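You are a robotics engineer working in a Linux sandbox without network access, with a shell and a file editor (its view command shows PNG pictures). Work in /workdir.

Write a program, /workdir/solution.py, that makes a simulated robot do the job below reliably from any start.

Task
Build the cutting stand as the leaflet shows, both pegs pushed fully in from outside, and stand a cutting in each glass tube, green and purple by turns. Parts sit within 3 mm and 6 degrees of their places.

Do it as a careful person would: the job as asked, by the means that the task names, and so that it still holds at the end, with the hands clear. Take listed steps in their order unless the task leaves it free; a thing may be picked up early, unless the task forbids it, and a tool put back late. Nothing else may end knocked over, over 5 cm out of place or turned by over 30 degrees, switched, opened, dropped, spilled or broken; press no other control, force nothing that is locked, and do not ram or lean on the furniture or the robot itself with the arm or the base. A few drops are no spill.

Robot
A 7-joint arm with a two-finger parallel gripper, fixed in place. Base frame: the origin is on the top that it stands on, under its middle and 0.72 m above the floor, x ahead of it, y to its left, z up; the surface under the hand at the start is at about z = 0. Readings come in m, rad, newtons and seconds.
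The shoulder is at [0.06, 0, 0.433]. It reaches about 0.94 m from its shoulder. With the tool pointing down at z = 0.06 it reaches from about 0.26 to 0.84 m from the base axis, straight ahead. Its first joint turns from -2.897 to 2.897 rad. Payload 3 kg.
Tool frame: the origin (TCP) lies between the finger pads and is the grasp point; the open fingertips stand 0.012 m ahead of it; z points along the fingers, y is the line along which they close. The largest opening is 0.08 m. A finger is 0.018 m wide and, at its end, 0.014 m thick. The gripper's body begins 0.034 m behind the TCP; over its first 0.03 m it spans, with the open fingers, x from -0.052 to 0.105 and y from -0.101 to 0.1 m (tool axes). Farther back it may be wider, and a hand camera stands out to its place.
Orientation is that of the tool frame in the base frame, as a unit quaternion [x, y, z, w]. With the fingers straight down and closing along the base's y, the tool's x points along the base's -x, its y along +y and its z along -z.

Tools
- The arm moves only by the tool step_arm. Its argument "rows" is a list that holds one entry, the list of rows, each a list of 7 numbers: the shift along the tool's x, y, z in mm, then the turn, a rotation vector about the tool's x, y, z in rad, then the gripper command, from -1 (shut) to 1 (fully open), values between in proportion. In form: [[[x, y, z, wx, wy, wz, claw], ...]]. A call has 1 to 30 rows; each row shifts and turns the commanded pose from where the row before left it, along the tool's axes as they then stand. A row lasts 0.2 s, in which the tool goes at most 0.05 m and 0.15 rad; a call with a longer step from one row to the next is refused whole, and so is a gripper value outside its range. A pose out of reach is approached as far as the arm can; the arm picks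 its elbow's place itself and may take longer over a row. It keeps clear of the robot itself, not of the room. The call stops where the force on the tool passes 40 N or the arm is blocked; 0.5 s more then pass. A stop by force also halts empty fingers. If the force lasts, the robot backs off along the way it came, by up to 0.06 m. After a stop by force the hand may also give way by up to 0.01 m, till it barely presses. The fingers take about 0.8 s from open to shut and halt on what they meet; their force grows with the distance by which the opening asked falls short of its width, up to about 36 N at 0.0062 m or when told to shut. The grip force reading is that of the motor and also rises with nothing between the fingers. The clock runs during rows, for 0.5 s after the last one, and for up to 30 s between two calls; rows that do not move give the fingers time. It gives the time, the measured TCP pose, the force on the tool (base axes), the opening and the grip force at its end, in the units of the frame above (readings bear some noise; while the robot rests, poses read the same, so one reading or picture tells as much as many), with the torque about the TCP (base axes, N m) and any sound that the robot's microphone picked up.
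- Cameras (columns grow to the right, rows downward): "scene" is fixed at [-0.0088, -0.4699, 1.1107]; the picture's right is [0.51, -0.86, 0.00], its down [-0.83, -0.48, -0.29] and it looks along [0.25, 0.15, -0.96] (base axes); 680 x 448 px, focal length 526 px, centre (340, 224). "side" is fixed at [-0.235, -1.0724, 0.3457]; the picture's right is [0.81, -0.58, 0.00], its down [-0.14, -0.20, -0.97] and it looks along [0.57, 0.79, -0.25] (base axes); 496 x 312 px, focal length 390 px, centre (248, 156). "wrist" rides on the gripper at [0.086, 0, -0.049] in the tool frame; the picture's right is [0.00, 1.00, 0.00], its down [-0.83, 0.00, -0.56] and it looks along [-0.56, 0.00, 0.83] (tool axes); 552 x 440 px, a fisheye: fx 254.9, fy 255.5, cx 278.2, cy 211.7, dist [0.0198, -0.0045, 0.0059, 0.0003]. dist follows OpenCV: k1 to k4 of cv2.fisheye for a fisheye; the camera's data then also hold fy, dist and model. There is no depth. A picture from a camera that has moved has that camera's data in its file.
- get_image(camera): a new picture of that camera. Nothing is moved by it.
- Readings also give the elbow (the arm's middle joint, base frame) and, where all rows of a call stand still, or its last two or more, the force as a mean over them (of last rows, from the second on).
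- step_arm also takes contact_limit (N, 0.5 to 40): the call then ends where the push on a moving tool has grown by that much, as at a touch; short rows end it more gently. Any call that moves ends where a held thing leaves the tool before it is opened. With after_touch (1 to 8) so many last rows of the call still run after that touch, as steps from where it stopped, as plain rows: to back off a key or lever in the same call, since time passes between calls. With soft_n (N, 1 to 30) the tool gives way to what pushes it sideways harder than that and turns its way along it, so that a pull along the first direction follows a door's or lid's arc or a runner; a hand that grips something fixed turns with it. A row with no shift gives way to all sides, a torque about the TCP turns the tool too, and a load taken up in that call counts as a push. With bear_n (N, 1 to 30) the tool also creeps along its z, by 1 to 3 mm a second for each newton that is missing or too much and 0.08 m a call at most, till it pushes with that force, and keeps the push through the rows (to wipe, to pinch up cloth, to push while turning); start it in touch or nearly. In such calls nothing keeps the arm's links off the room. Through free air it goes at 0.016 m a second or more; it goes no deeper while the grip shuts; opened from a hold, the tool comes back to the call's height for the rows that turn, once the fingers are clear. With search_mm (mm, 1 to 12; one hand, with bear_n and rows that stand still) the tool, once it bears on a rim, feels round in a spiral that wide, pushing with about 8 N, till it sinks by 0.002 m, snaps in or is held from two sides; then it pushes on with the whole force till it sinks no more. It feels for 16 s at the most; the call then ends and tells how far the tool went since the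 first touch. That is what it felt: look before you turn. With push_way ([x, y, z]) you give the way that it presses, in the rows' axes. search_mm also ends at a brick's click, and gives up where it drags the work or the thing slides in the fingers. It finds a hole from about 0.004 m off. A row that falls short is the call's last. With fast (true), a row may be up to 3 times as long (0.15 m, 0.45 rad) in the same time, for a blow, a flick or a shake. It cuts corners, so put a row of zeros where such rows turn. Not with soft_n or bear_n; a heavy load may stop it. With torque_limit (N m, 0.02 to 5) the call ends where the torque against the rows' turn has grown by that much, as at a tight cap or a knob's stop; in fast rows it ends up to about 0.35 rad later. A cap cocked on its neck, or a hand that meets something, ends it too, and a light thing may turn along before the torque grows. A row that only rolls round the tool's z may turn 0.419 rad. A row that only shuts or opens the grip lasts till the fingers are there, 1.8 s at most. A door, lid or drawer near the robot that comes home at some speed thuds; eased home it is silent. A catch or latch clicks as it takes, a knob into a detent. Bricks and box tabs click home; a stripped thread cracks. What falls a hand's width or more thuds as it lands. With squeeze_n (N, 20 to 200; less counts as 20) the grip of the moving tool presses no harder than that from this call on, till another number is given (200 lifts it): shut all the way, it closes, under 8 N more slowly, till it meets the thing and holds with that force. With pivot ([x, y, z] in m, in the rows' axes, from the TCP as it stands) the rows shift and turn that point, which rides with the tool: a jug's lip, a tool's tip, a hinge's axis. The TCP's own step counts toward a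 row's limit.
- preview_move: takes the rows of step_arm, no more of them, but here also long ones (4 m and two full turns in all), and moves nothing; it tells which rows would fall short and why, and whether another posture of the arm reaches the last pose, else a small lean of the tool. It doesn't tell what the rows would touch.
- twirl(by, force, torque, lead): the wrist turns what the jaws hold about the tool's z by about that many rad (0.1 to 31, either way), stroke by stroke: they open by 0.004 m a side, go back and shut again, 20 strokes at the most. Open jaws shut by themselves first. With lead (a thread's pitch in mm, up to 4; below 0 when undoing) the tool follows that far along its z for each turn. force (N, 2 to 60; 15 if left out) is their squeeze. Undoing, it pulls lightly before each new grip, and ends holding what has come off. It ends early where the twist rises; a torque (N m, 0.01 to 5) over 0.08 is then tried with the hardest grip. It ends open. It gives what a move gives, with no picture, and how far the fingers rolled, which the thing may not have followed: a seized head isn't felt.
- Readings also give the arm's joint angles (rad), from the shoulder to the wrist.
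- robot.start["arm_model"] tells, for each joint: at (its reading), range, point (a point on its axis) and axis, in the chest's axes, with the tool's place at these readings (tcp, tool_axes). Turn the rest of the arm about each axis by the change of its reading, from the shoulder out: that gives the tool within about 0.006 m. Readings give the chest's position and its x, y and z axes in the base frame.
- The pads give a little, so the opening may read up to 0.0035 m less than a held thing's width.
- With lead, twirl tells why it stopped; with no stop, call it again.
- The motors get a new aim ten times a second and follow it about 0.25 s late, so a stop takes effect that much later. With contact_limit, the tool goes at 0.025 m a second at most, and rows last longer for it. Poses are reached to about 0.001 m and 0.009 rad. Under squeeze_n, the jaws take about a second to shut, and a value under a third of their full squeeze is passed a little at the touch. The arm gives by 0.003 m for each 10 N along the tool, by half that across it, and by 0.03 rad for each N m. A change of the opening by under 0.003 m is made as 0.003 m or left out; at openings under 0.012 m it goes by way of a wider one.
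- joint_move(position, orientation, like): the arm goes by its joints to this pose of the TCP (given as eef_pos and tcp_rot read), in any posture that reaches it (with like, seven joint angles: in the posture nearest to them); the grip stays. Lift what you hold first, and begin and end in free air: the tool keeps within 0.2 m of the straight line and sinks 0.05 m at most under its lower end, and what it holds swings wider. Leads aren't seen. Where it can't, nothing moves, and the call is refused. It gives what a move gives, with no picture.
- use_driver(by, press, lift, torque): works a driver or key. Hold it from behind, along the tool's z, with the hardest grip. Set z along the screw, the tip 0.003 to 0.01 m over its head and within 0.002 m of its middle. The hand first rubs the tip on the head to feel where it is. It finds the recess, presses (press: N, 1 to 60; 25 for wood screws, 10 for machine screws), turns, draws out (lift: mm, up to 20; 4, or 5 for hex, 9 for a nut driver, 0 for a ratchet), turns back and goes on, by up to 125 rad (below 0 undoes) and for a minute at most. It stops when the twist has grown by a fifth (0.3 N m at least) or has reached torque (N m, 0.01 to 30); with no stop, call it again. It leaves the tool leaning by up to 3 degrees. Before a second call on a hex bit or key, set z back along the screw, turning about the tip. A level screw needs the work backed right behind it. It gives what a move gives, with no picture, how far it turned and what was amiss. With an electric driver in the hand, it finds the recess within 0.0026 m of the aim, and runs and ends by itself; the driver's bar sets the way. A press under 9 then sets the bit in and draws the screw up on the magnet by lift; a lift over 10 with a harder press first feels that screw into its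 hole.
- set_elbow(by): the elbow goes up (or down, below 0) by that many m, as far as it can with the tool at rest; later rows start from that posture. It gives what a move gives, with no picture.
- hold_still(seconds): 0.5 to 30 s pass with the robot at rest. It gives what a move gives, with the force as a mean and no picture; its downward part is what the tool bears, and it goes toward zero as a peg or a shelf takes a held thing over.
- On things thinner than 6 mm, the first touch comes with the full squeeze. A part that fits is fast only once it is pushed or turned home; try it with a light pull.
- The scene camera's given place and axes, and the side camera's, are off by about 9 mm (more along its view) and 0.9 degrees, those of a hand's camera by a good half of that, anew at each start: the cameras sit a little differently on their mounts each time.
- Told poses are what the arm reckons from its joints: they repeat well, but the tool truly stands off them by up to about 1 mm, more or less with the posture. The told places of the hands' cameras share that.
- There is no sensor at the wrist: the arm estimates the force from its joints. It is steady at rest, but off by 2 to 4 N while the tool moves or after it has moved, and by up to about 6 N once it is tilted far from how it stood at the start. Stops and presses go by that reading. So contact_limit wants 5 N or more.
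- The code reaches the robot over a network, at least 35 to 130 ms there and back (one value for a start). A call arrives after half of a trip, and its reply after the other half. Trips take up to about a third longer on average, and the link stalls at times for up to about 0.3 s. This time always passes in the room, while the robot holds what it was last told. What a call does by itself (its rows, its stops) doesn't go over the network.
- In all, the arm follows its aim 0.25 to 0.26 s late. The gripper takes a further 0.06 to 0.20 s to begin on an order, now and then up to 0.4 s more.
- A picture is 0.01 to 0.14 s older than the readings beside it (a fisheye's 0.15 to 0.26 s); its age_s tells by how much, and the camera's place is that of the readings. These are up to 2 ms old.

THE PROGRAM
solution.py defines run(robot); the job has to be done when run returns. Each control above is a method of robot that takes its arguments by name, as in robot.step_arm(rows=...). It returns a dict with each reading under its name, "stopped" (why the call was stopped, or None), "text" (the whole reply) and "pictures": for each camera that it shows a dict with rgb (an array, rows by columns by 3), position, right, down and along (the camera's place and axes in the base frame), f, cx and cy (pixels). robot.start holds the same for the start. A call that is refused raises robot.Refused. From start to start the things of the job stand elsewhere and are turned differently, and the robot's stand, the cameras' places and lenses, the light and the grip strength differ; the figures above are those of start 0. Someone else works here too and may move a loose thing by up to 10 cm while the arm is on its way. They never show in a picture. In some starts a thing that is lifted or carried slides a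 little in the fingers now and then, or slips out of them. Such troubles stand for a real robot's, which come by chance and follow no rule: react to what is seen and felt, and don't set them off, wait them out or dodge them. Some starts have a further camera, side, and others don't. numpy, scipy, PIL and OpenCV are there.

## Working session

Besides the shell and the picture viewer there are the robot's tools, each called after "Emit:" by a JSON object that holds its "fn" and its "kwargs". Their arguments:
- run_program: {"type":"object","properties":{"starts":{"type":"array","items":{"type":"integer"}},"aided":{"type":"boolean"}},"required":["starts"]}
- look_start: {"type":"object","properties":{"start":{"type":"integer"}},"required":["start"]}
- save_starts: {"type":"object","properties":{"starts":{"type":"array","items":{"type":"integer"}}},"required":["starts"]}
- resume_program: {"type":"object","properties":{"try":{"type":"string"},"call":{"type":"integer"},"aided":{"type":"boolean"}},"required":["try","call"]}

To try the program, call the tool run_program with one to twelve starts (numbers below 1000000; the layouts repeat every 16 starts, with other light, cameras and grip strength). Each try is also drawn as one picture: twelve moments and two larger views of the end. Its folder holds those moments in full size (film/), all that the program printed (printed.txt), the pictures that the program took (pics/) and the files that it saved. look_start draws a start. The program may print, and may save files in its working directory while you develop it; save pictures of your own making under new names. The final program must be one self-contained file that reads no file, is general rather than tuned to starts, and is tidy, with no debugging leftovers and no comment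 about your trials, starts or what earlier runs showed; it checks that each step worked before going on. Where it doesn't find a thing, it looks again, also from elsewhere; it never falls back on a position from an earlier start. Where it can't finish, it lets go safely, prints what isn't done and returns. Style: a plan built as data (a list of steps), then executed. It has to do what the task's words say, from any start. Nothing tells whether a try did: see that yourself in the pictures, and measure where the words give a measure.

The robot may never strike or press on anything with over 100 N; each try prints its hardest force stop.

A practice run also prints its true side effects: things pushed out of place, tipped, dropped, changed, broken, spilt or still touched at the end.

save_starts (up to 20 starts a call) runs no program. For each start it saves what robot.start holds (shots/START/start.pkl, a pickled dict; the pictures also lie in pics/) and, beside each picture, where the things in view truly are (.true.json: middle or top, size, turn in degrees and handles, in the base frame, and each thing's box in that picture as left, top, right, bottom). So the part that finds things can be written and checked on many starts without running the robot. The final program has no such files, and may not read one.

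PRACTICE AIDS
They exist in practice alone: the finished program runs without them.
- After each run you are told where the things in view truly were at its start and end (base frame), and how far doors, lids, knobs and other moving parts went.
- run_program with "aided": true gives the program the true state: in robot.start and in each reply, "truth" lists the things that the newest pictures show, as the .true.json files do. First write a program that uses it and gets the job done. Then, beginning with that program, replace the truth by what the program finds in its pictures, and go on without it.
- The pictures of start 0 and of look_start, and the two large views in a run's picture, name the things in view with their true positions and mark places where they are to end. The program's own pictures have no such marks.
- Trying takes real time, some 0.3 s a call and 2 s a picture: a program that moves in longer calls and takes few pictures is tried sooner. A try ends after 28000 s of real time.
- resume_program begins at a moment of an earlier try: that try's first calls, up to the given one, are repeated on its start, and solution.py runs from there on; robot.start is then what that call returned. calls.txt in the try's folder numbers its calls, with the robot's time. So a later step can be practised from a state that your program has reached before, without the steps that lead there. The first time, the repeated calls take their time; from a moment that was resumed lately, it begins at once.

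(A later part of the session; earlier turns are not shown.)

```bash
cd /workdir && (timeout 550 python t14.py 0 1 2 3 4 5 6 7 > v/p14a.txt 2>&1 &) ; timeout 550 python t14.py 8 9 10 11 12 13 14 15 > v/p14b.txt 2>&1; sleep 15; cat v/p14a.txt v/p14b.txt
```

```text
start 0
   end [np.float64(1.3), np.float64(0.2)] grip [ 0.  0. 86.] 12 tilt 0 0 cam -0.0 lift 2 put 0.0 [0. 0.] 0.2 s
   end NONE 0.0
   lower rail NONE 1.6
   top rail NONE 2.5
   peg NONE 0.1
   peg NONE 0.0
   tube [np.float64(1.7)] grip [  0.   0. 102.] 25 tilt 45 45 cam 0.7 lift 2 put 0.3 [ -3. 150.] 0.5 s
   tube [np.float64(1.1)] grip [  0.   0. 102.] 25 tilt 30 30 cam 0.5 lift 2 put 0.1 [ -3. 135.] 0.5 s
   tube [np.float64(1.0)] grip [  0.   0. 102.] 25 tilt 15 15 cam -0.3 lift 2 put 0.5 [-3. 30.] 0.3 s
   tube [np.float64(1.0)] grip [  0.   0. 102.] 25 tilt 0 0 cam -0.0 lift 2 put 1.0 [-3. 30.] 0.4 s
   tube [np.float64(0.2)] grip [  0.   0. 102.] 25 tilt 0 0 cam -0.0 lift 2 put 0.0 [ -3. -90.] 0.2 s
   green cutting [np.float64(2.7), np.float64(3.1), np.float64(2.5)] grip [  3.  -2. 109.] 5 tilt 58 60 cam 0.9 lift 2 put 1.6 [46.23  0.  ] 1.1 s
   purple cutting [np.float64(2.5), np.float64(3.0)] grip [ -7.   4. 116.] 5 tilt 3 90 cam 1.0 lift 2 put 2.1 [ 34.5 165. ] 0.5 s
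   green cutting [np.float64(2.6), np.float64(2.3)] grip [  3.  -2. 109.] 5 tilt 58 60 cam 0.9 lift 2 put 1.6 [46.23  0.  ] 0.7 s
   purple cutting [np.float64(2.8)] grip [  6.  -6. 116.] 5 tilt 6 90 cam 1.0 lift 2 put 1.8 [34.5  0. ] 0.3 s
   green cutting [np.float64(2.2)] grip [  3.  -2. 109.] 5 tilt 59 60 cam 0.9 lift 2 put 1.5 [21.23  0.  ] 0.6 s
start 1
   end [np.float64(0.1), np.float64(0.9)] grip [ 0.  0. 86.] 12 tilt 15 15 cam -0.3 lift 2 put 0.0 [  0. 180.] 0.3 s
   end [np.float64(0.4)] grip [ 0.  0. 86.] 12 tilt 30 30 cam -0.5 lift 2 put 0.1 [  0. 180.] 0.2 s
   lower rail [np.float64(1.4)] grip [24.  0.  6.] 56 tilt 20 20 cam 0.3 lift 2 put 0.2 [ 29. 180.] 0.1 s
   top rail NONE 0.1
   peg [np.float64(3.3), np.float64(3.9)] grip [-14.   0.   7.] 14 tilt 0 0 cam 0.0 lift 2 put 2.0 [ 84.3 180. ] 0.5 s
   peg [np.float64(2.5)] grip [-17.   0.   9.] 14 tilt 15 15 cam 0.3 lift 2 put 0.7 [84.3 -0. ] 0.1 s
   tube [np.float64(0.0)] grip [  0.   0. 102.] 25 tilt 0 0 cam 0.0 lift 2 put 0.0 [ -3. -60.] 0.2 s
   tube [np.float64(0.1)] grip [  0.   0. 102.] 25 tilt 0 0 cam 0.0 lift 2 put 0.0 [ -3. 150.] 0.2 s
   tube [np.float64(0.0)] grip [  0.   0. 102.] 25 tilt 0 0 cam 0.0 lift 2 put 0.0 [  -3. -150.] 0.2 s
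   tube [np.float64(0.1)] grip [  0.   0. 102.] 25 tilt 15 15 cam 0.3 lift 2 put 0.0 [  -3. -165.] 0.1 s
   tube [np.float64(0.3)] grip [  0.   0. 102.] 25 tilt 30 30 cam 0.5 lift 2 put 0.1 [  -3. -150.] 0.1 s
   green cutting [np.float64(3.0), np.float64(4.3), None] grip [ -3.  -1. 109.] 5 tilt 60 60 cam -0.9 lift 2 put 1.8 [21.23 15.  ] 2.1 s
   purple cutting [np.float64(5.2), np.float64(7.2)] grip [  7.   4. 107.] 5 tilt 28 90 cam -1.0 lift 2 put 4.4 [43.5 30. ] 2.1 s
   green cutting [np.float64(5.9), np.float64(8.6)] grip [ -7.   2. 118.] 5 tilt 13 75 cam -1.0 lift 2 put 3.6 [ 35.21 105.  ] 0.7 s
   purple cutting [np.float64(6.5)] grip [ -7.   4. 116.] 5 tilt 11 90 cam 1.0 lift 2 put 5.6 [  34.5 -105. ] 0.7 s
   green cutting NONE 0.3
start 2
   end [np.float64(1.1), np.float64(0.5)] grip [ 0.  0. 86.] 12 tilt 15 15 cam -0.3 lift 2 put 0.1 [-0.  0.] 0.2 s
   end [np.float64(0.3)] grip [ 0.  0. 86.] 12 tilt 30 30 cam 0.5 lift 2 put 0.1 [ -0. 180.] 0.2 s
   lower rail [np.float64(2.4)] grip [-24.   0.   7.] 56 tilt 30 30 cam 0.5 lift 3 put 0.1 [29.  0.] 0.3 s
   top rail [np.float64(1.8)] grip [-8.  0.  7.] 56 tilt 30 30 cam 0.5 lift 3 put 0.1 [71.  0.] 0.4 s
   peg NONE 0.1
   peg NONE 0.0
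   tube [np.float64(1.6)] grip [  0.   0. 102.] 25 tilt 0 0 cam -0.0 lift 2 put 1.6 [ -3. -15.] 0.3 s
   tube [np.float64(0.1)] grip [  0.   0. 102.] 25 tilt 15 15 cam -0.3 lift 2 put 0.0 [ -3. 165.] 0.3 s
   tube [np.float64(0.1)] grip [  0.   0. 102.] 25 tilt 0 0 cam 0.0 lift 2 put 0.1 [  -3. -150.] 0.2 s
   tube [np.float64(0.0)] grip [  0.   0. 102.] 25 tilt 0 0 cam 0.0 lift 2 put 0.0 [-3.  0.] 0.2 s
   tube [np.float64(0.5)] grip [  0.   0. 102.] 25 tilt 0 0 cam -0.0 lift 2 put 0.5 [  -3. -120.] 0.2 s
   green cutting [np.float64(2.6), np.float64(2.9), None] grip [ -3.   2. 109.] 5 tilt 61 60 cam 0.9 lift 2 put 1.7 [ 21.23 165.  ] 1.0 s
   purple cutting NONE 0.1
   green cutting [np.float64(2.6), None] grip [ -3.   2. 109.] 5 tilt 61 60 cam 0.9 lift 2 put 1.6 [ 46.23 180.  ] 0.4 s
   purple cutting NONE 0.0
   green cutting NONE 0.1
start 3
   end [np.float64(0.3), np.float64(2.3)] grip [ 0.  0. 86.] 12 tilt 30 30 cam 0.5 lift 2 put 0.1 [  0. 180.] 0.4 s
   end [np.float64(0.5)] grip [ 0.  0. 86.] 12 tilt 45 45 cam -0.7 lift 2 put 0.2 [  0. 180.] 0.2 s
   lower rail [np.float64(1.3)] grip [24.  0.  6.] 56 tilt 20 20 cam 0.3 lift 2 put 0.2 [ 29. 180.] 0.1 s
   top rail [np.float64(0.8)] grip [24.  0.  5.] 56 tilt 10 10 cam 0.2 lift 2 put 0.0 [ 71. 180.] 0.1 s
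   peg [np.float64(1.7), np.float64(3.8)] grip [-17.   0.   9.] 14 tilt 15 15 cam 0.3 lift 2 put 0.5 [ 84.3 180. ] 0.2 s
   peg [np.float64(4.0)] grip [-17.   0.   9.] 14 tilt 15 15 cam -0.3 lift 2 put 2.0 [84.3 -0. ] 0.2 s
   tube [np.float64(0.4)] grip [  0.   0. 102.] 25 tilt 0 0 cam 0.0 lift 2 put 0.0 [ -3. 150.] 0.2 s
   tube [np.float64(0.2)] grip [  0.   0. 102.] 25 tilt 0 0 cam -0.0 lift 2 put 0.0 [ -3. 105.] 0.2 s
   tube [np.float64(0.4)] grip [  0.   0. 102.] 25 tilt 0 0 cam -0.0 lift 2 put 0.0 [-3. -0.] 0.2 s
   tube [np.float64(0.0)] grip [  0.   0. 102.] 25 tilt 0 0 cam -0.0 lift 2 put 0.0 [ -3. -75.] 0.2 s
   tube [np.float64(0.4)] grip [  0.   0. 102.] 25 tilt 0 0 cam 0.0 lift 2 put 0.0 [ -3. -75.] 0.2 s
   green cutting NONE 0.3
   purple cutting [np.float64(4.7), None] grip [ -3.  -2. 109.] 5 tilt 58 60 cam 0.9 lift 2 put 1.6 [ 46.23 180.  ] 1.9 s
   green cutting NONE 0.2
   purple cutting NONE 0.1
   green cutting NONE 0.1
start 4
   end [np.float64(0.5), None] grip [ 0.  0. 86.] 12 tilt 30 30 cam 0.5 lift 2 put 0.1 [  0. 180.] 0.2 s
   end [np.float64(0.9)] grip [ 0.  0. 86.] 12 tilt 45 45 cam 0.7 lift 2 put 0.2 [  0. 180.] 0.1 s
   lower rail [np.float64(2.4)] grip [24.  0.  7.] 56 tilt 30 30 cam 0.5 lift 3 put 0.1 [ 29. 180.] 0.3 s
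   top rail [np.float64(1.8)] grip [8. 0. 7.] 56 tilt 30 30 cam 0.5 lift 3 put 0.1 [ 71. 180.] 0.4 s
   peg [np.float64(3.1), np.float64(3.9)] grip [-14.   0.   7.] 14 tilt 0 0 cam 0.0 lift 2 put 1.8 [ 84.3 180. ] 0.2 s
   peg [np.float64(4.2)] grip [-14.   0.   7.] 14 tilt 0 0 cam -0.0 lift 2 put 2.2 [84.3 -0. ] 0.1 s
   tube [np.float64(0.0)] grip [  0.   0. 102.] 25 tilt 0 0 cam 0.0 lift 2 put 0.0 [ -3. -45.] 0.2 s
   tube [np.float64(0.1)] grip [  0.   0. 102.] 25 tilt 0 0 cam 0.0 lift 2 put 0.0 [ -3. -15.] 0.2 s
   tube [np.float64(0.0)] grip [  0.   0. 102.] 25 tilt 0 0 cam 0.0 lift 2 put 0.0 [  -3. -165.] 0.1 s
   tube [np.float64(0.4)] grip [  0.   0. 102.] 25 tilt 0 0 cam 0.0 lift 2 put 0.0 [-3. 15.] 0.2 s
   tube [np.float64(0.3)] grip [  0.   0. 102.] 25 tilt 30 30 cam -0.5 lift 2 put 0.2 [ -3. 150.] 0.3 s
   green cutting [np.float64(2.8), None, None] grip [ -3.  -2. 109.] 5 tilt 60 60 cam 0.9 lift 2 put 1.6 [21.23 -0.  ] 4.2 s
   purple cutting NONE 0.6
   green cutting [np.float64(2.7), np.float64(5.6)] grip [ -3.  -2. 109.] 5 tilt 61 60 cam 0.9 lift 2 put 1.7 [ 46.23 180.  ] 0.5 s
   purple cutting NONE 0.3
   green cutting [np.float64(5.9)] grip [ 2.  8. 82.] 5 tilt 41 90 cam 1.0 lift 2 put 3.0 [ 68.5 -15. ] 0.4 s
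start 5
   end [np.float64(0.1), np.float64(1.4)] grip [ 0.  0. 86.] 12 tilt 15 15 cam -0.3 lift 2 put 0.0 [  0. 180.] 0.3 s
   end [np.float64(0.3)] grip [ 0.  0. 86.] 12 tilt 30 30 cam -0.5 lift 2 put 0.1 [  0. 180.] 0.2 s
   lower rail [np.float64(1.4)] grip [24.  0.  6.] 56 tilt 20 20 cam 0.3 lift 2 put 0.2 [ 29. 180.] 0.1 s
   top rail [np.float64(0.8)] grip [24.  0.  5.] 56 tilt 10 10 cam 0.2 lift 2 put 0.0 [ 71. 180.] 0.1 s
   peg [np.float64(1.6), np.float64(3.6)] grip [-17.   0.   9.] 14 tilt 15 15 cam 0.3 lift 2 put 0.5 [ 84.3 180. ] 0.2 s
   peg [np.float64(3.8)] grip [-17.   0.   9.] 14 tilt 15 15 cam -0.3 lift 2 put 2.0 [84.3  0. ] 0.1 s
   tube [np.float64(0.4)] grip [  0.   0. 102.] 25 tilt 0 0 cam 0.0 lift 2 put 0.0 [ -3. 150.] 0.2 s
   tube [np.float64(0.1)] grip [  0.   0. 102.] 25 tilt 0 0 cam 0.0 lift 2 put 0.0 [ -3. 105.] 0.2 s
   tube [np.float64(0.2)] grip [  0.   0. 102.] 25 tilt 0 0 cam 0.0 lift 2 put 0.0 [ -3. 150.] 0.2 s
   tube [np.float64(0.4)] grip [  0.   0. 102.] 25 tilt 15 15 cam 0.3 lift 2 put 0.0 [ -3. 120.] 0.1 s
   tube [np.float64(0.8)] grip [  0.   0. 102.] 25 tilt 30 30 cam 0.5 lift 2 put 0.1 [  -3. -120.] 0.1 s
   green cutting [np.float64(2.7), np.float64(4.9), np.float64(3.4)] grip [  6.   3. 111.] 5 tilt 28 60 cam -0.9 lift 2 put 1.6 [ 19.23 180.  ] 0.7 s
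   purple cutting [np.float64(2.5), None] grip [ -3.  -2. 109.] 5 tilt 61 60 cam 0.9 lift 2 put 1.6 [ 21.23 180.  ] 1.8 s
   green cutting [np.float64(6.1), np.float64(4.1)] grip [  7.  -2. 118.] 5 tilt 17 75 cam 1.0 lift 2 put 2.6 [35.21 45.  ] 0.5 s
   purple cutting [np.float64(2.5)] grip [ -3.  -2. 109.] 5 tilt 62 60 cam 0.9 lift 2 put 1.6 [ 21.23 180.  ] 0.3 s
   green cutting [np.float64(8.8)] grip [  8.  -0. 107.] 5 tilt 3 90 cam -1.0 lift 2 put 7.4 [ 43.5 -90. ] 0.5 s
start 6
   end [np.float64(0.3), np.float64(2.2)] grip [ 0.  0. 86.] 12 tilt 30 30 cam 0.5 lift 2 put 0.1 [  0. 180.] 0.2 s
   end [np.float64(0.6)] grip [ 0.  0. 86.] 12 tilt 45 45 cam -0.7 lift 2 put 0.3 [  0. 180.] 0.1 s
   lower rail [np.float64(2.4)] grip [24.  0.  7.] 56 tilt 30 30 cam 0.5 lift 3 put 0.1 [ 29. 180.] 0.3 s
   top rail [np.float64(1.0)] grip [8. 0. 7.] 56 tilt 30 30 cam 0.5 lift 2 put 0.1 [ 71. 180.] 0.1 s
   peg [np.float64(1.7), np.float64(3.9)] grip [-17.   0.   9.] 14 tilt 15 15 cam 0.3 lift 2 put 0.5 [ 84.3 180. ] 0.2 s
   peg [np.float64(4.0)] grip [-17.   0.   9.] 14 tilt 15 15 cam -0.3 lift 2 put 1.8 [84.3  0. ] 0.2 s
   tube [np.float64(0.1)] grip [  0.   0. 102.] 25 tilt 0 0 cam -0.0 lift 2 put 0.0 [ -3. 135.] 0.2 s
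   tube [np.float64(0.2)] grip [  0.   0. 102.] 25 tilt 0 0 cam 0.0 lift 2 put 0.0 [ -3. 105.] 0.2 s
   tube [np.float64(0.4)] grip [  0.   0. 102.] 25 tilt 0 0 cam -0.0 lift 2 put 0.0 [-3. 45.] 0.2 s
   tube [np.float64(0.1)] grip [  0.   0. 102.] 25 tilt 15 15 cam 0.3 lift 2 put 0.0 [ -3. 180.] 0.2 s
   tube [np.float64(0.7)] grip [  0.   0. 102.] 25 tilt 30 30 cam -0.5 lift 2 put 0.1 [ -3. 150.] 0.1 s
   green cutting [np.float64(2.6), None, None] grip [ -3.  -2. 109.] 5 tilt 60 60 cam 0.9 lift 2 put 1.6 [ 46.23 180.  ] 1.5 s
   purple cutting NONE 0.1
   green cutting NONE 0.1
   purple cutting NONE 0.0
   green cutting NONE 0.1
start 7
   end [np.float64(0.0), np.float64(0.0)] grip [ 0.  0. 86.] 12 tilt 0 0 cam 0.0 lift 2 put 0.0 [-0.  0.] 0.1 s
   end [np.float64(1.3)] grip [ 0.  0. 86.] 12 tilt 0 0 cam 0.0 lift 2 put 1.3 [0. 0.] 0.2 s
   lower rail [np.float64(1.3)] grip [-24.   0.   6.] 56 tilt 20 20 cam 0.3 lift 2 put 0.3 [29.  0.] 0.1 s
   top rail [np.float64(0.6)] grip [-8.  0.  7.] 56 tilt 30 30 cam 0.5 lift 2 put 0.1 [71.  0.] 0.1 s
   peg [np.float64(1.8), np.float64(2.7)] grip [-17.   0.   9.] 14 tilt 15 15 cam -0.3 lift 2 put 0.6 [ 84.3 180. ] 0.1 s
   peg [np.float64(7.0)] grip [-14.   0.   9.] 14 tilt 15 15 cam -0.3 lift 2 put 5.6 [84.3  0. ] 0.2 s
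   tube [np.float64(1.0)] grip [  0.   0. 102.] 25 tilt 45 45 cam 0.7 lift 2 put 0.2 [  -3. -165.] 0.4 s
   tube [np.float64(3.9)] grip [  0.   0. 102.] 25 tilt 30 30 cam -0.5 lift 2 put 1.0 [-3.  0.] 0.3 s
   tube [np.float64(4.8)] grip [  0.   0. 102.] 25 tilt 15 15 cam -0.3 lift 2 put 0.2 [ -3. -45.] 0.3 s
   tube [np.float64(2.3)] grip [  0.   0. 102.] 25 tilt 15 15 cam -0.3 lift 2 put 0.0 [-3.  0.] 0.4 s
   tube [np.float64(2.1)] grip [  0.   0. 102.] 25 tilt 0 0 cam 0.0 lift 2 put 0.0 [ -3. -90.] 0.4 s
   green cutting [np.float64(2.4), np.float64(4.7), None] grip [ -3.   2. 109.] 5 tilt 62 60 cam 0.9 lift 2 put 1.7 [ 46.23 180.  ] 1.0 s
   purple cutting [np.float64(2.4), None] grip [  3.  -2. 109.] 5 tilt 59 60 cam 0.9 lift 2 put 1.6 [46.23  0.  ] 0.6 s
   green cutting [np.float64(3.1), None] grip [  8.  -2. 116.] 5 tilt 9 90 cam 1.0 lift 2 put 2.3 [ 34.5 -30. ] 0.4 s
   purple cutting NONE 0.1
   green cutting NONE 0.1
start 8
   end [np.float64(1.6), np.float64(0.8)] grip [ 0.  0. 86.] 12 tilt 15 15 cam 0.3 lift 2 put 0.6 [  0. 180.] 0.4 s
   end [np.float64(0.9)] grip [ 0.  0. 86.] 12 tilt 30 30 cam 0.5 lift 2 put 0.7 [  0. 180.] 0.1 s
   lower rail [np.float64(8.0)] grip [88.  0. 10.] 56 tilt 10 10 cam 0.2 lift 3 put 2.1 [29. -0.] 0.4 s
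   top rail [np.float64(1.7)] grip [32.  0.  4.] 56 tilt 0 0 cam -0.0 lift 2 put 1.0 [71. -0.] 0.1 s
   peg NONE 0.1
   peg NONE 0.0
   tube [np.float64(2.4)] grip [  0.   0. 102.] 25 tilt 45 45 cam 0.7 lift 2 put 1.6 [-3. -0.] 0.5 s
   tube [np.float64(2.2)] grip [  0.   0. 102.] 25 tilt 45 45 cam 0.7 lift 2 put 1.6 [  -3. -120.] 0.4 s
   tube [np.float64(1.3)] grip [  0.   0. 102.] 25 tilt 45 45 cam 0.7 lift 2 put 0.5 [  -3. -150.] 0.4 s
   tube [np.float64(1.3)] grip [  0.   0. 102.] 25 tilt 30 30 cam -0.5 lift 2 put 0.5 [ -3. 180.] 0.4 s
   tube [np.float64(2.3)] grip [  0.   0. 102.] 25 tilt 0 0 cam 0.0 lift 2 put 2.3 [  -3. -135.] 0.4 s
   green cutting [np.float64(3.3), np.float64(9.3), np.float64(5.1)] grip [ -6.  -3. 111.] 5 tilt 27 60 cam -0.9 lift 2 put 1.6 [  19.23 -165.  ] 2.5 s
   purple cutting [np.float64(2.9), np.float64(9.8)] grip [  3.  -1. 109.] 5 tilt 57 60 cam 0.9 lift 2 put 2.3 [46.23 30.  ] 1.6 s
   green cutting [np.float64(9.0), np.float64(3.9)] grip [  6.  -6. 116.] 5 tilt 43 90 cam -1.0 lift 2 put 3.2 [ 34.5 120. ] 1.0 s
   purple cutting [np.float64(6.2)] grip [  8.  -2. 107.] 5 tilt 17 90 cam 1.0 lift 2 put 4.1 [43.5 60. ] 0.2 s
   green cutting [np.float64(6.8)] grip [ 8. -2. 96.] 5 tilt 8 90 cam -1.0 lift 3 put 4.2 [54.5 90. ] 0.4 s
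start 9
   end [np.float64(0.6), np.float64(1.6)] grip [ 0.  0. 86.] 12 tilt 15 15 cam -0.3 lift 2 put 0.0 [  0. 180.] 0.3 s
   end [np.float64(0.5)] grip [ 0.  0. 86.] 12 tilt 45 45 cam 0.7 lift 2 put 0.2 [  0. 180.] 0.2 s
   lower rail [np.float64(2.0)] grip [24.  0.  7.] 56 tilt 30 30 cam 0.5 lift 2 put 0.1 [ 29. 180.] 0.2 s
   top rail [np.float64(1.1)] grip [24.  0.  5.] 56 tilt 10 10 cam 0.2 lift 2 put 0.0 [ 71. 180.] 0.1 s
   peg [np.float64(3.0), np.float64(3.8)] grip [-17.   0.   9.] 14 tilt 15 15 cam -0.3 lift 2 put 1.5 [ 84.3 180. ] 0.2 s
   peg [np.float64(3.7)] grip [-14.   0.   7.] 14 tilt 0 0 cam -0.0 lift 2 put 1.9 [84.3  0. ] 0.1 s
   tube [np.float64(0.1)] grip [  0.   0. 102.] 25 tilt 0 0 cam -0.0 lift 2 put 0.0 [ -3. -60.] 0.2 s
   tube [np.float64(0.5)] grip [  0.   0. 102.] 25 tilt 0 0 cam -0.0 lift 2 put 0.0 [ -3. 105.] 0.2 s
   tube [np.float64(0.5)] grip [  0.   0. 102.] 25 tilt 0 0 cam 0.0 lift 2 put 0.0 [ -3. -45.] 0.2 s
   tube [np.float64(0.5)] grip [  0.   0. 102.] 25 tilt 0 0 cam 0.0 lift 2 put 0.0 [  -3. -120.] 0.2 s
   tube [np.float64(0.2)] grip [  0.   0. 102.] 25 tilt 30 30 cam -0.5 lift 2 put 0.1 [ -3. 180.] 0.2 s
   green cutting [np.float64(2.6), None, None] grip [ -3.  -2. 109.] 5 tilt 60 60 cam 0.9 lift 2 put 1.7 [21.23  0.  ] 1.3 s
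   purple cutting [np.float64(4.9), None] grip [ -3.  -2. 109.] 5 tilt 64 60 cam 0.9 lift 2 put 1.7 [ 46.23 180.  ] 2.0 s
   green cutting [None, np.float64(5.6)] grip [ -7.   4. 116.] 5 tilt 16 90 cam -1.0 lift 2 put 4.4 [ 34.5 120. ] 0.6 s
   purple cutting [np.float64(3.8)] grip [ -7.   2. 100.] 5 tilt 19 60 cam 0.9 lift 2 put 1.8 [ 55.23 180.  ] 0.1 s
   green cutting NONE 0.1
start 10
   end [np.float64(0.1), np.float64(1.5)] grip [ 0.  0. 86.] 12 tilt 15 15 cam -0.3 lift 2 put 0.0 [  0. 180.] 0.4 s
   end [np.float64(0.3)] grip [ 0.  0. 86.] 12 tilt 30 30 cam -0.5 lift 2 put 0.1 [  0. 180.] 0.2 s
   lower rail [np.float64(2.4)] grip [24.  0.  6.] 56 tilt 20 20 cam 0.3 lift 3 put 0.2 [ 29. 180.] 0.3 s
   top rail [np.float64(1.8)] grip [8. 0. 7.] 56 tilt 30 30 cam 0.5 lift 3 put 0.1 [ 71. 180.] 0.4 s
   peg [np.float64(3.0), np.float64(4.1)] grip [-17.   0.   9.] 14 tilt 15 15 cam -0.3 lift 2 put 1.5 [ 84.3 180. ] 0.2 s
   peg [np.float64(4.2)] grip [-17.   0.   9.] 14 tilt 15 15 cam -0.3 lift 2 put 2.0 [84.3  0. ] 0.1 s
   tube [np.float64(0.0)] grip [  0.   0. 102.] 25 tilt 0 0 cam 0.0 lift 2 put 0.0 [ -3. -45.] 0.2 s
   tube [np.float64(0.0)] grip [  0.   0. 102.] 25 tilt 0 0 cam 0.0 lift 2 put 0.0 [ -3. -15.] 0.2 s
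   tube [np.float64(0.5)] grip [  0.   0. 102.] 25 tilt 0 0 cam 0.0 lift 2 put 0.0 [-3. 15.] 0.1 s
   tube [np.float64(0.3)] grip [  0.   0. 102.] 25 tilt 15 15 cam 0.3 lift 2 put 0.0 [  -3. -165.] 0.1 s
   tube [np.float64(0.4)] grip [  0.   0. 102.] 25 tilt 30 30 cam 0.5 lift 2 put 0.1 [  -3. -165.] 0.1 s
   green cutting [np.float64(2.5), None, np.float64(3.2)] grip [ -3.  -2. 109.] 5 tilt 59 60 cam 0.9 lift 2 put 1.6 [21.23  0.  ] 4.8 s
   purple cutting [np.float64(7.4), None] grip [  8.   2. 116.] 5 tilt 18 90 cam -1.0 lift 2 put 4.3 [34.5 45. ] 0.5 s
   green cutting [np.float64(2.6), np.float64(4.2)] grip [ -3.  -2. 109.] 5 tilt 57 60 cam 0.9 lift 2 put 1.7 [ 46.23 180.  ] 1.0 s
   purple cutting NONE 0.0
   green cutting [np.float64(4.1)] grip [  6.  -6. 116.] 5 tilt 17 90 cam 1.0 lift 2 put 3.5 [ 34.5 105. ] 0.5 s
start 11
   end [np.float64(0.3), np.float64(2.0)] grip [ 0.  0. 86.] 12 tilt 30 30 cam 0.5 lift 2 put 0.1 [  0. 180.] 0.4 s
   end [np.float64(0.9)] grip [ 0.  0. 86.] 12 tilt 45 45 cam -0.7 lift 2 put 0.3 [  0. 180.] 0.2 s
   lower rail [np.float64(2.4)] grip [24.  0.  7.] 56 tilt 30 30 cam 0.5 lift 3 put 0.1 [ 29. 180.] 0.3 s
   top rail [np.float64(1.7)] grip [8. 0. 7.] 56 tilt 30 30 cam 0.5 lift 3 put 0.1 [ 71. 180.] 0.3 s
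   peg [np.float64(3.1), np.float64(4.2)] grip [-17.   0.   9.] 14 tilt 15 15 cam -0.3 lift 2 put 1.5 [ 84.3 180. ] 0.5 s
   peg [np.float64(3.1)] grip [-17.   0.   9.] 14 tilt 15 15 cam -0.3 lift 2 put 1.0 [84.3 -0. ] 0.2 s
   tube [np.float64(0.1)] grip [  0.   0. 102.] 25 tilt 0 0 cam 0.0 lift 2 put 0.0 [ -3. -60.] 0.2 s
   tube [np.float64(0.5)] grip [  0.   0. 102.] 25 tilt 0 0 cam 0.0 lift 2 put 0.0 [-3. 60.] 0.1 s
   tube [np.float64(0.4)] grip [  0.   0. 102.] 25 tilt 0 0 cam 0.0 lift 2 put 0.0 [-3. 30.] 0.2 s
   tube [np.float64(0.4)] grip [  0.   0. 102.] 25 tilt 0 0 cam 0.0 lift 2 put 0.0 [ -3. -75.] 0.2 s
   tube [np.float64(0.6)] grip [  0.   0. 102.] 25 tilt 15 15 cam 0.3 lift 2 put 0.0 [ -3. 180.] 0.2 s
   green cutting [np.float64(3.4), None, np.float64(4.4)] grip [ -3.   2. 109.] 5 tilt 60 60 cam 0.9 lift 2 put 1.6 [ 46.23 180.  ] 4.5 s
   purple cutting NONE 1.6
   green cutting [np.float64(3.0), np.float64(5.0)] grip [ -3.   0. 109.] 5 tilt 63 60 cam 0.9 lift 2 put 1.6 [ 46.23 180.  ] 1.7 s
   purple cutting NONE 0.0
   green cutting [np.float64(5.7)] grip [ -7.   4. 116.] 5 tilt 12 90 cam 1.0 lift 2 put 3.5 [ 34.5 -90. ] 0.6 s
start 12
   end [np.float64(0.5), np.float64(1.3)] grip [ 0.  0. 86.] 12 tilt 30 30 cam 0.5 lift 2 put 0.1 [  0. 180.] 0.3 s
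   end [np.float64(0.5)] grip [ 0.  0. 86.] 12 tilt 45 45 cam 0.7 lift 2 put 0.3 [  0. 180.] 0.1 s
   lower rail [np.float64(1.6)] grip [24.  0.  6.] 56 tilt 20 20 cam 0.3 lift 2 put 0.1 [ 29. 180.] 0.1 s
   top rail [np.float64(1.7)] grip [8. 0. 7.] 56 tilt 30 30 cam 0.5 lift 3 put 0.1 [ 71. 180.] 0.3 s
   peg [np.float64(1.8), np.float64(2.1)] grip [-17.   0.   9.] 14 tilt 15 15 cam -0.3 lift 2 put 0.6 [ 84.3 180. ] 0.1 s
   peg [np.float64(2.8)] grip [-19.   0.  10.] 14 tilt 30 30 cam 0.5 lift 2 put 1.2 [84.3  0. ] 0.2 s
   tube [np.float64(0.1)] grip [  0.   0. 102.] 25 tilt 0 0 cam 0.0 lift 2 put 0.0 [ -3. 150.] 0.2 s
   tube [np.float64(0.1)] grip [  0.   0. 102.] 25 tilt 0 0 cam 0.0 lift 2 put 0.0 [ -3. 165.] 0.2 s
   tube [np.float64(0.1)] grip [  0.   0. 102.] 25 tilt 0 0 cam 0.0 lift 2 put 0.0 [ -3. 105.] 0.2 s
   tube [np.float64(0.4)] grip [  0.   0. 102.] 25 tilt 0 0 cam -0.0 lift 2 put 0.0 [-3. 30.] 0.2 s
   tube [np.float64(0.7)] grip [  0.   0. 102.] 25 tilt 15 15 cam 0.3 lift 2 put 0.0 [  -3. -165.] 0.3 s
   green cutting [np.float64(4.0), None, None] grip [-7.  2. 98.] 5 tilt 27 75 cam 1.0 lift 2 put 2.4 [ 55.21 150.  ] 0.6 s
   purple cutting NONE 0.2
   green cutting NONE 0.1
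   purple cutting NONE 0.0
   green cutting NONE 0.0
start 13
   end [np.float64(0.2), np.float64(1.9)] grip [ 0.  0. 86.] 12 tilt 30 30 cam 0.5 lift 2 put 0.1 [  0. 180.] 0.2 s
   end [np.float64(0.5)] grip [ 0.  0. 86.] 12 tilt 45 45 cam -0.7 lift 2 put 0.2 [  0. 180.] 0.1 s
   lower rail [np.float64(2.4)] grip [24.  0.  7.] 56 tilt 30 30 cam 0.5 lift 3 put 0.1 [ 29. 180.] 0.3 s
   top rail [np.float64(1.7)] grip [8. 0. 7.] 56 tilt 30 30 cam 0.5 lift 3 put 0.1 [ 71. 180.] 0.4 s
   peg [np.float64(3.0), np.float64(3.8)] grip [-14.   0.   7.] 14 tilt 0 0 cam 0.0 lift 2 put 1.8 [ 84.3 180. ] 0.2 s
   peg [np.float64(4.1)] grip [-17.   0.   9.] 14 tilt 15 15 cam -0.3 lift 2 put 1.9 [84.3 -0. ] 0.1 s
   tube [np.float64(0.4)] grip [  0.   0. 102.] 25 tilt 0 0 cam 0.0 lift 2 put 0.0 [ -3. 150.] 0.2 s
   tube [np.float64(0.2)] grip [  0.   0. 102.] 25 tilt 0 0 cam 0.0 lift 2 put 0.0 [ -3. 150.] 0.2 s
   tube [np.float64(0.1)] grip [  0.   0. 102.] 25 tilt 0 0 cam -0.0 lift 2 put 0.0 [ -3. 105.] 0.2 s
   tube [np.float64(0.5)] grip [  0.   0. 102.] 25 tilt 0 0 cam 0.0 lift 2 put 0.0 [  -3. -120.] 0.3 s
   tube [np.float64(0.3)] grip [  0.   0. 102.] 25 tilt 30 30 cam -0.5 lift 2 put 0.1 [  -3. -150.] 0.3 s
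   green cutting [None, None, np.float64(4.2)] grip [ 8. -0. 98.] 5 tilt 11 75 cam 1.0 lift 2 put 2.5 [ 55.21 180.  ] 0.8 s
   purple cutting NONE 0.1
   green cutting NONE 0.3
   purple cutting NONE 0.1
   green cutting NONE 0.1
start 14
   end [np.float64(0.3), np.float64(1.8)] grip [ 0.  0. 86.] 12 tilt 15 15 cam -0.3 lift 2 put 0.0 [ -0. 180.] 0.4 s
   end [np.float64(0.7)] grip [ 0.  0. 86.] 12 tilt 45 45 cam 0.7 lift 2 put 0.3 [  0. 180.] 0.2 s
   lower rail [np.float64(1.4)] grip [24.  0.  6.] 56 tilt 20 20 cam 0.3 lift 2 put 0.1 [ 29. 180.] 0.1 s
   top rail [np.float64(1.1)] grip [24.  0.  5.] 56 tilt 10 10 cam 0.2 lift 2 put 0.0 [ 71. 180.] 0.1 s
   peg [np.float64(1.8), np.float64(1.9)] grip [-17.   0.   9.] 14 tilt 15 15 cam -0.3 lift 2 put 0.5 [ 84.3 180. ] 0.1 s
   peg [np.float64(3.0)] grip [-17.   0.   9.] 14 tilt 15 15 cam 0.3 lift 2 put 1.3 [84.3  0. ] 0.2 s
   tube [np.float64(0.3)] grip [  0.   0. 102.] 25 tilt 0 0 cam 0.0 lift 2 put 0.0 [ -3. -60.] 0.1 s
   tube [np.float64(0.1)] grip [  0.   0. 102.] 25 tilt 0 0 cam -0.0 lift 2 put 0.0 [ -3. 150.] 0.1 s
   tube [np.float64(0.2)] grip [  0.   0. 102.] 25 tilt 15 15 cam 0.3 lift 2 put 0.0 [ -3. 120.] 0.1 s
   tube [np.float64(0.4)] grip [  0.   0. 102.] 25 tilt 0 0 cam -0.0 lift 2 put 0.0 [  -3. -120.] 0.1 s
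   tube [np.float64(0.6)] grip [  0.   0. 102.] 25 tilt 15 15 cam 0.3 lift 2 put 0.0 [  -3. -165.] 0.3 s
   green cutting [np.float64(2.6), None, None] grip [ -3.  -2. 109.] 5 tilt 60 60 cam 0.9 lift 2 put 1.6 [ 21.23 180.  ] 4.8 s
   purple cutting NONE 2.5
   green cutting [np.float64(2.5), None] grip [ -3.  -2. 109.] 5 tilt 58 60 cam 0.9 lift 2 put 1.6 [ 21.23 180.  ] 0.6 s
   purple cutting NONE 0.0
   green cutting NONE 0.1
start 15
   end [np.float64(1.4), np.float64(0.1)] grip [ 0.  0. 86.] 12 tilt 15 15 cam -0.3 lift 2 put 0.1 [ 0. -0.] 0.2 s
   end [np.float64(0.8)] grip [ 0.  0. 86.] 12 tilt 30 30 cam 0.5 lift 2 put 0.7 [  0. 180.] 0.1 s
   lower rail [np.float64(2.4)] grip [-24.   0.   7.] 56 tilt 30 30 cam 0.5 lift 3 put 0.1 [29. -0.] 0.2 s
   top rail [np.float64(1.8)] grip [-8.  0.  7.] 56 tilt 30 30 cam 0.5 lift 3 put 0.1 [71. -0.] 0.3 s
   peg NONE 0.1
   peg NONE 0.0
   tube [np.float64(1.5)] grip [  0.   0. 102.] 25 tilt 1 0 cam 0.0 lift 2 put 1.5 [ -3. -60.] 0.3 s
   tube [np.float64(0.4)] grip [  0.   0. 102.] 25 tilt 1 0 cam -0.0 lift 2 put 0.4 [ -3. 150.] 0.2 s
   tube [np.float64(0.2)] grip [  0.   0. 102.] 25 tilt 1 0 cam -0.0 lift 2 put 0.0 [ -3. -60.] 0.2 s
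   tube [np.float64(0.3)] grip [  0.   0. 102.] 25 tilt 1 0 cam 0.0 lift 2 put 0.0 [ -3. 105.] 0.2 s
   tube [np.float64(0.1)] grip [  0.   0. 102.] 25 tilt 1 0 cam -0.0 lift 2 put 0.0 [ -3. -90.] 0.2 s
   green cutting [np.float64(2.4), np.float64(11.0), np.float64(7.6)] grip [  7.  -2. 118.] 5 tilt 14 75 cam -1.0 lift 2 put 1.9 [ 35.21 -30.  ] 0.6 s
   purple cutting [np.float64(2.6), None] grip [ -3.   2. 109.] 5 tilt 62 60 cam 0.9 lift 2 put 1.6 [ 46.23 180.  ] 0.3 s
   green cutting [np.float64(3.5), np.float64(8.3)] grip [  7.  -2. 118.] 5 tilt 12 75 cam -1.0 lift 2 put 1.9 [ 35.21 -30.  ] 0.2 s
   purple cutting NONE 0.0
   green cutting [np.float64(7.6)] grip [-7.  4. 80.] 5 tilt 19 105 cam 1.0 lift 2 put 4.2 [ 67.14 135.  ] 0.2 s
```

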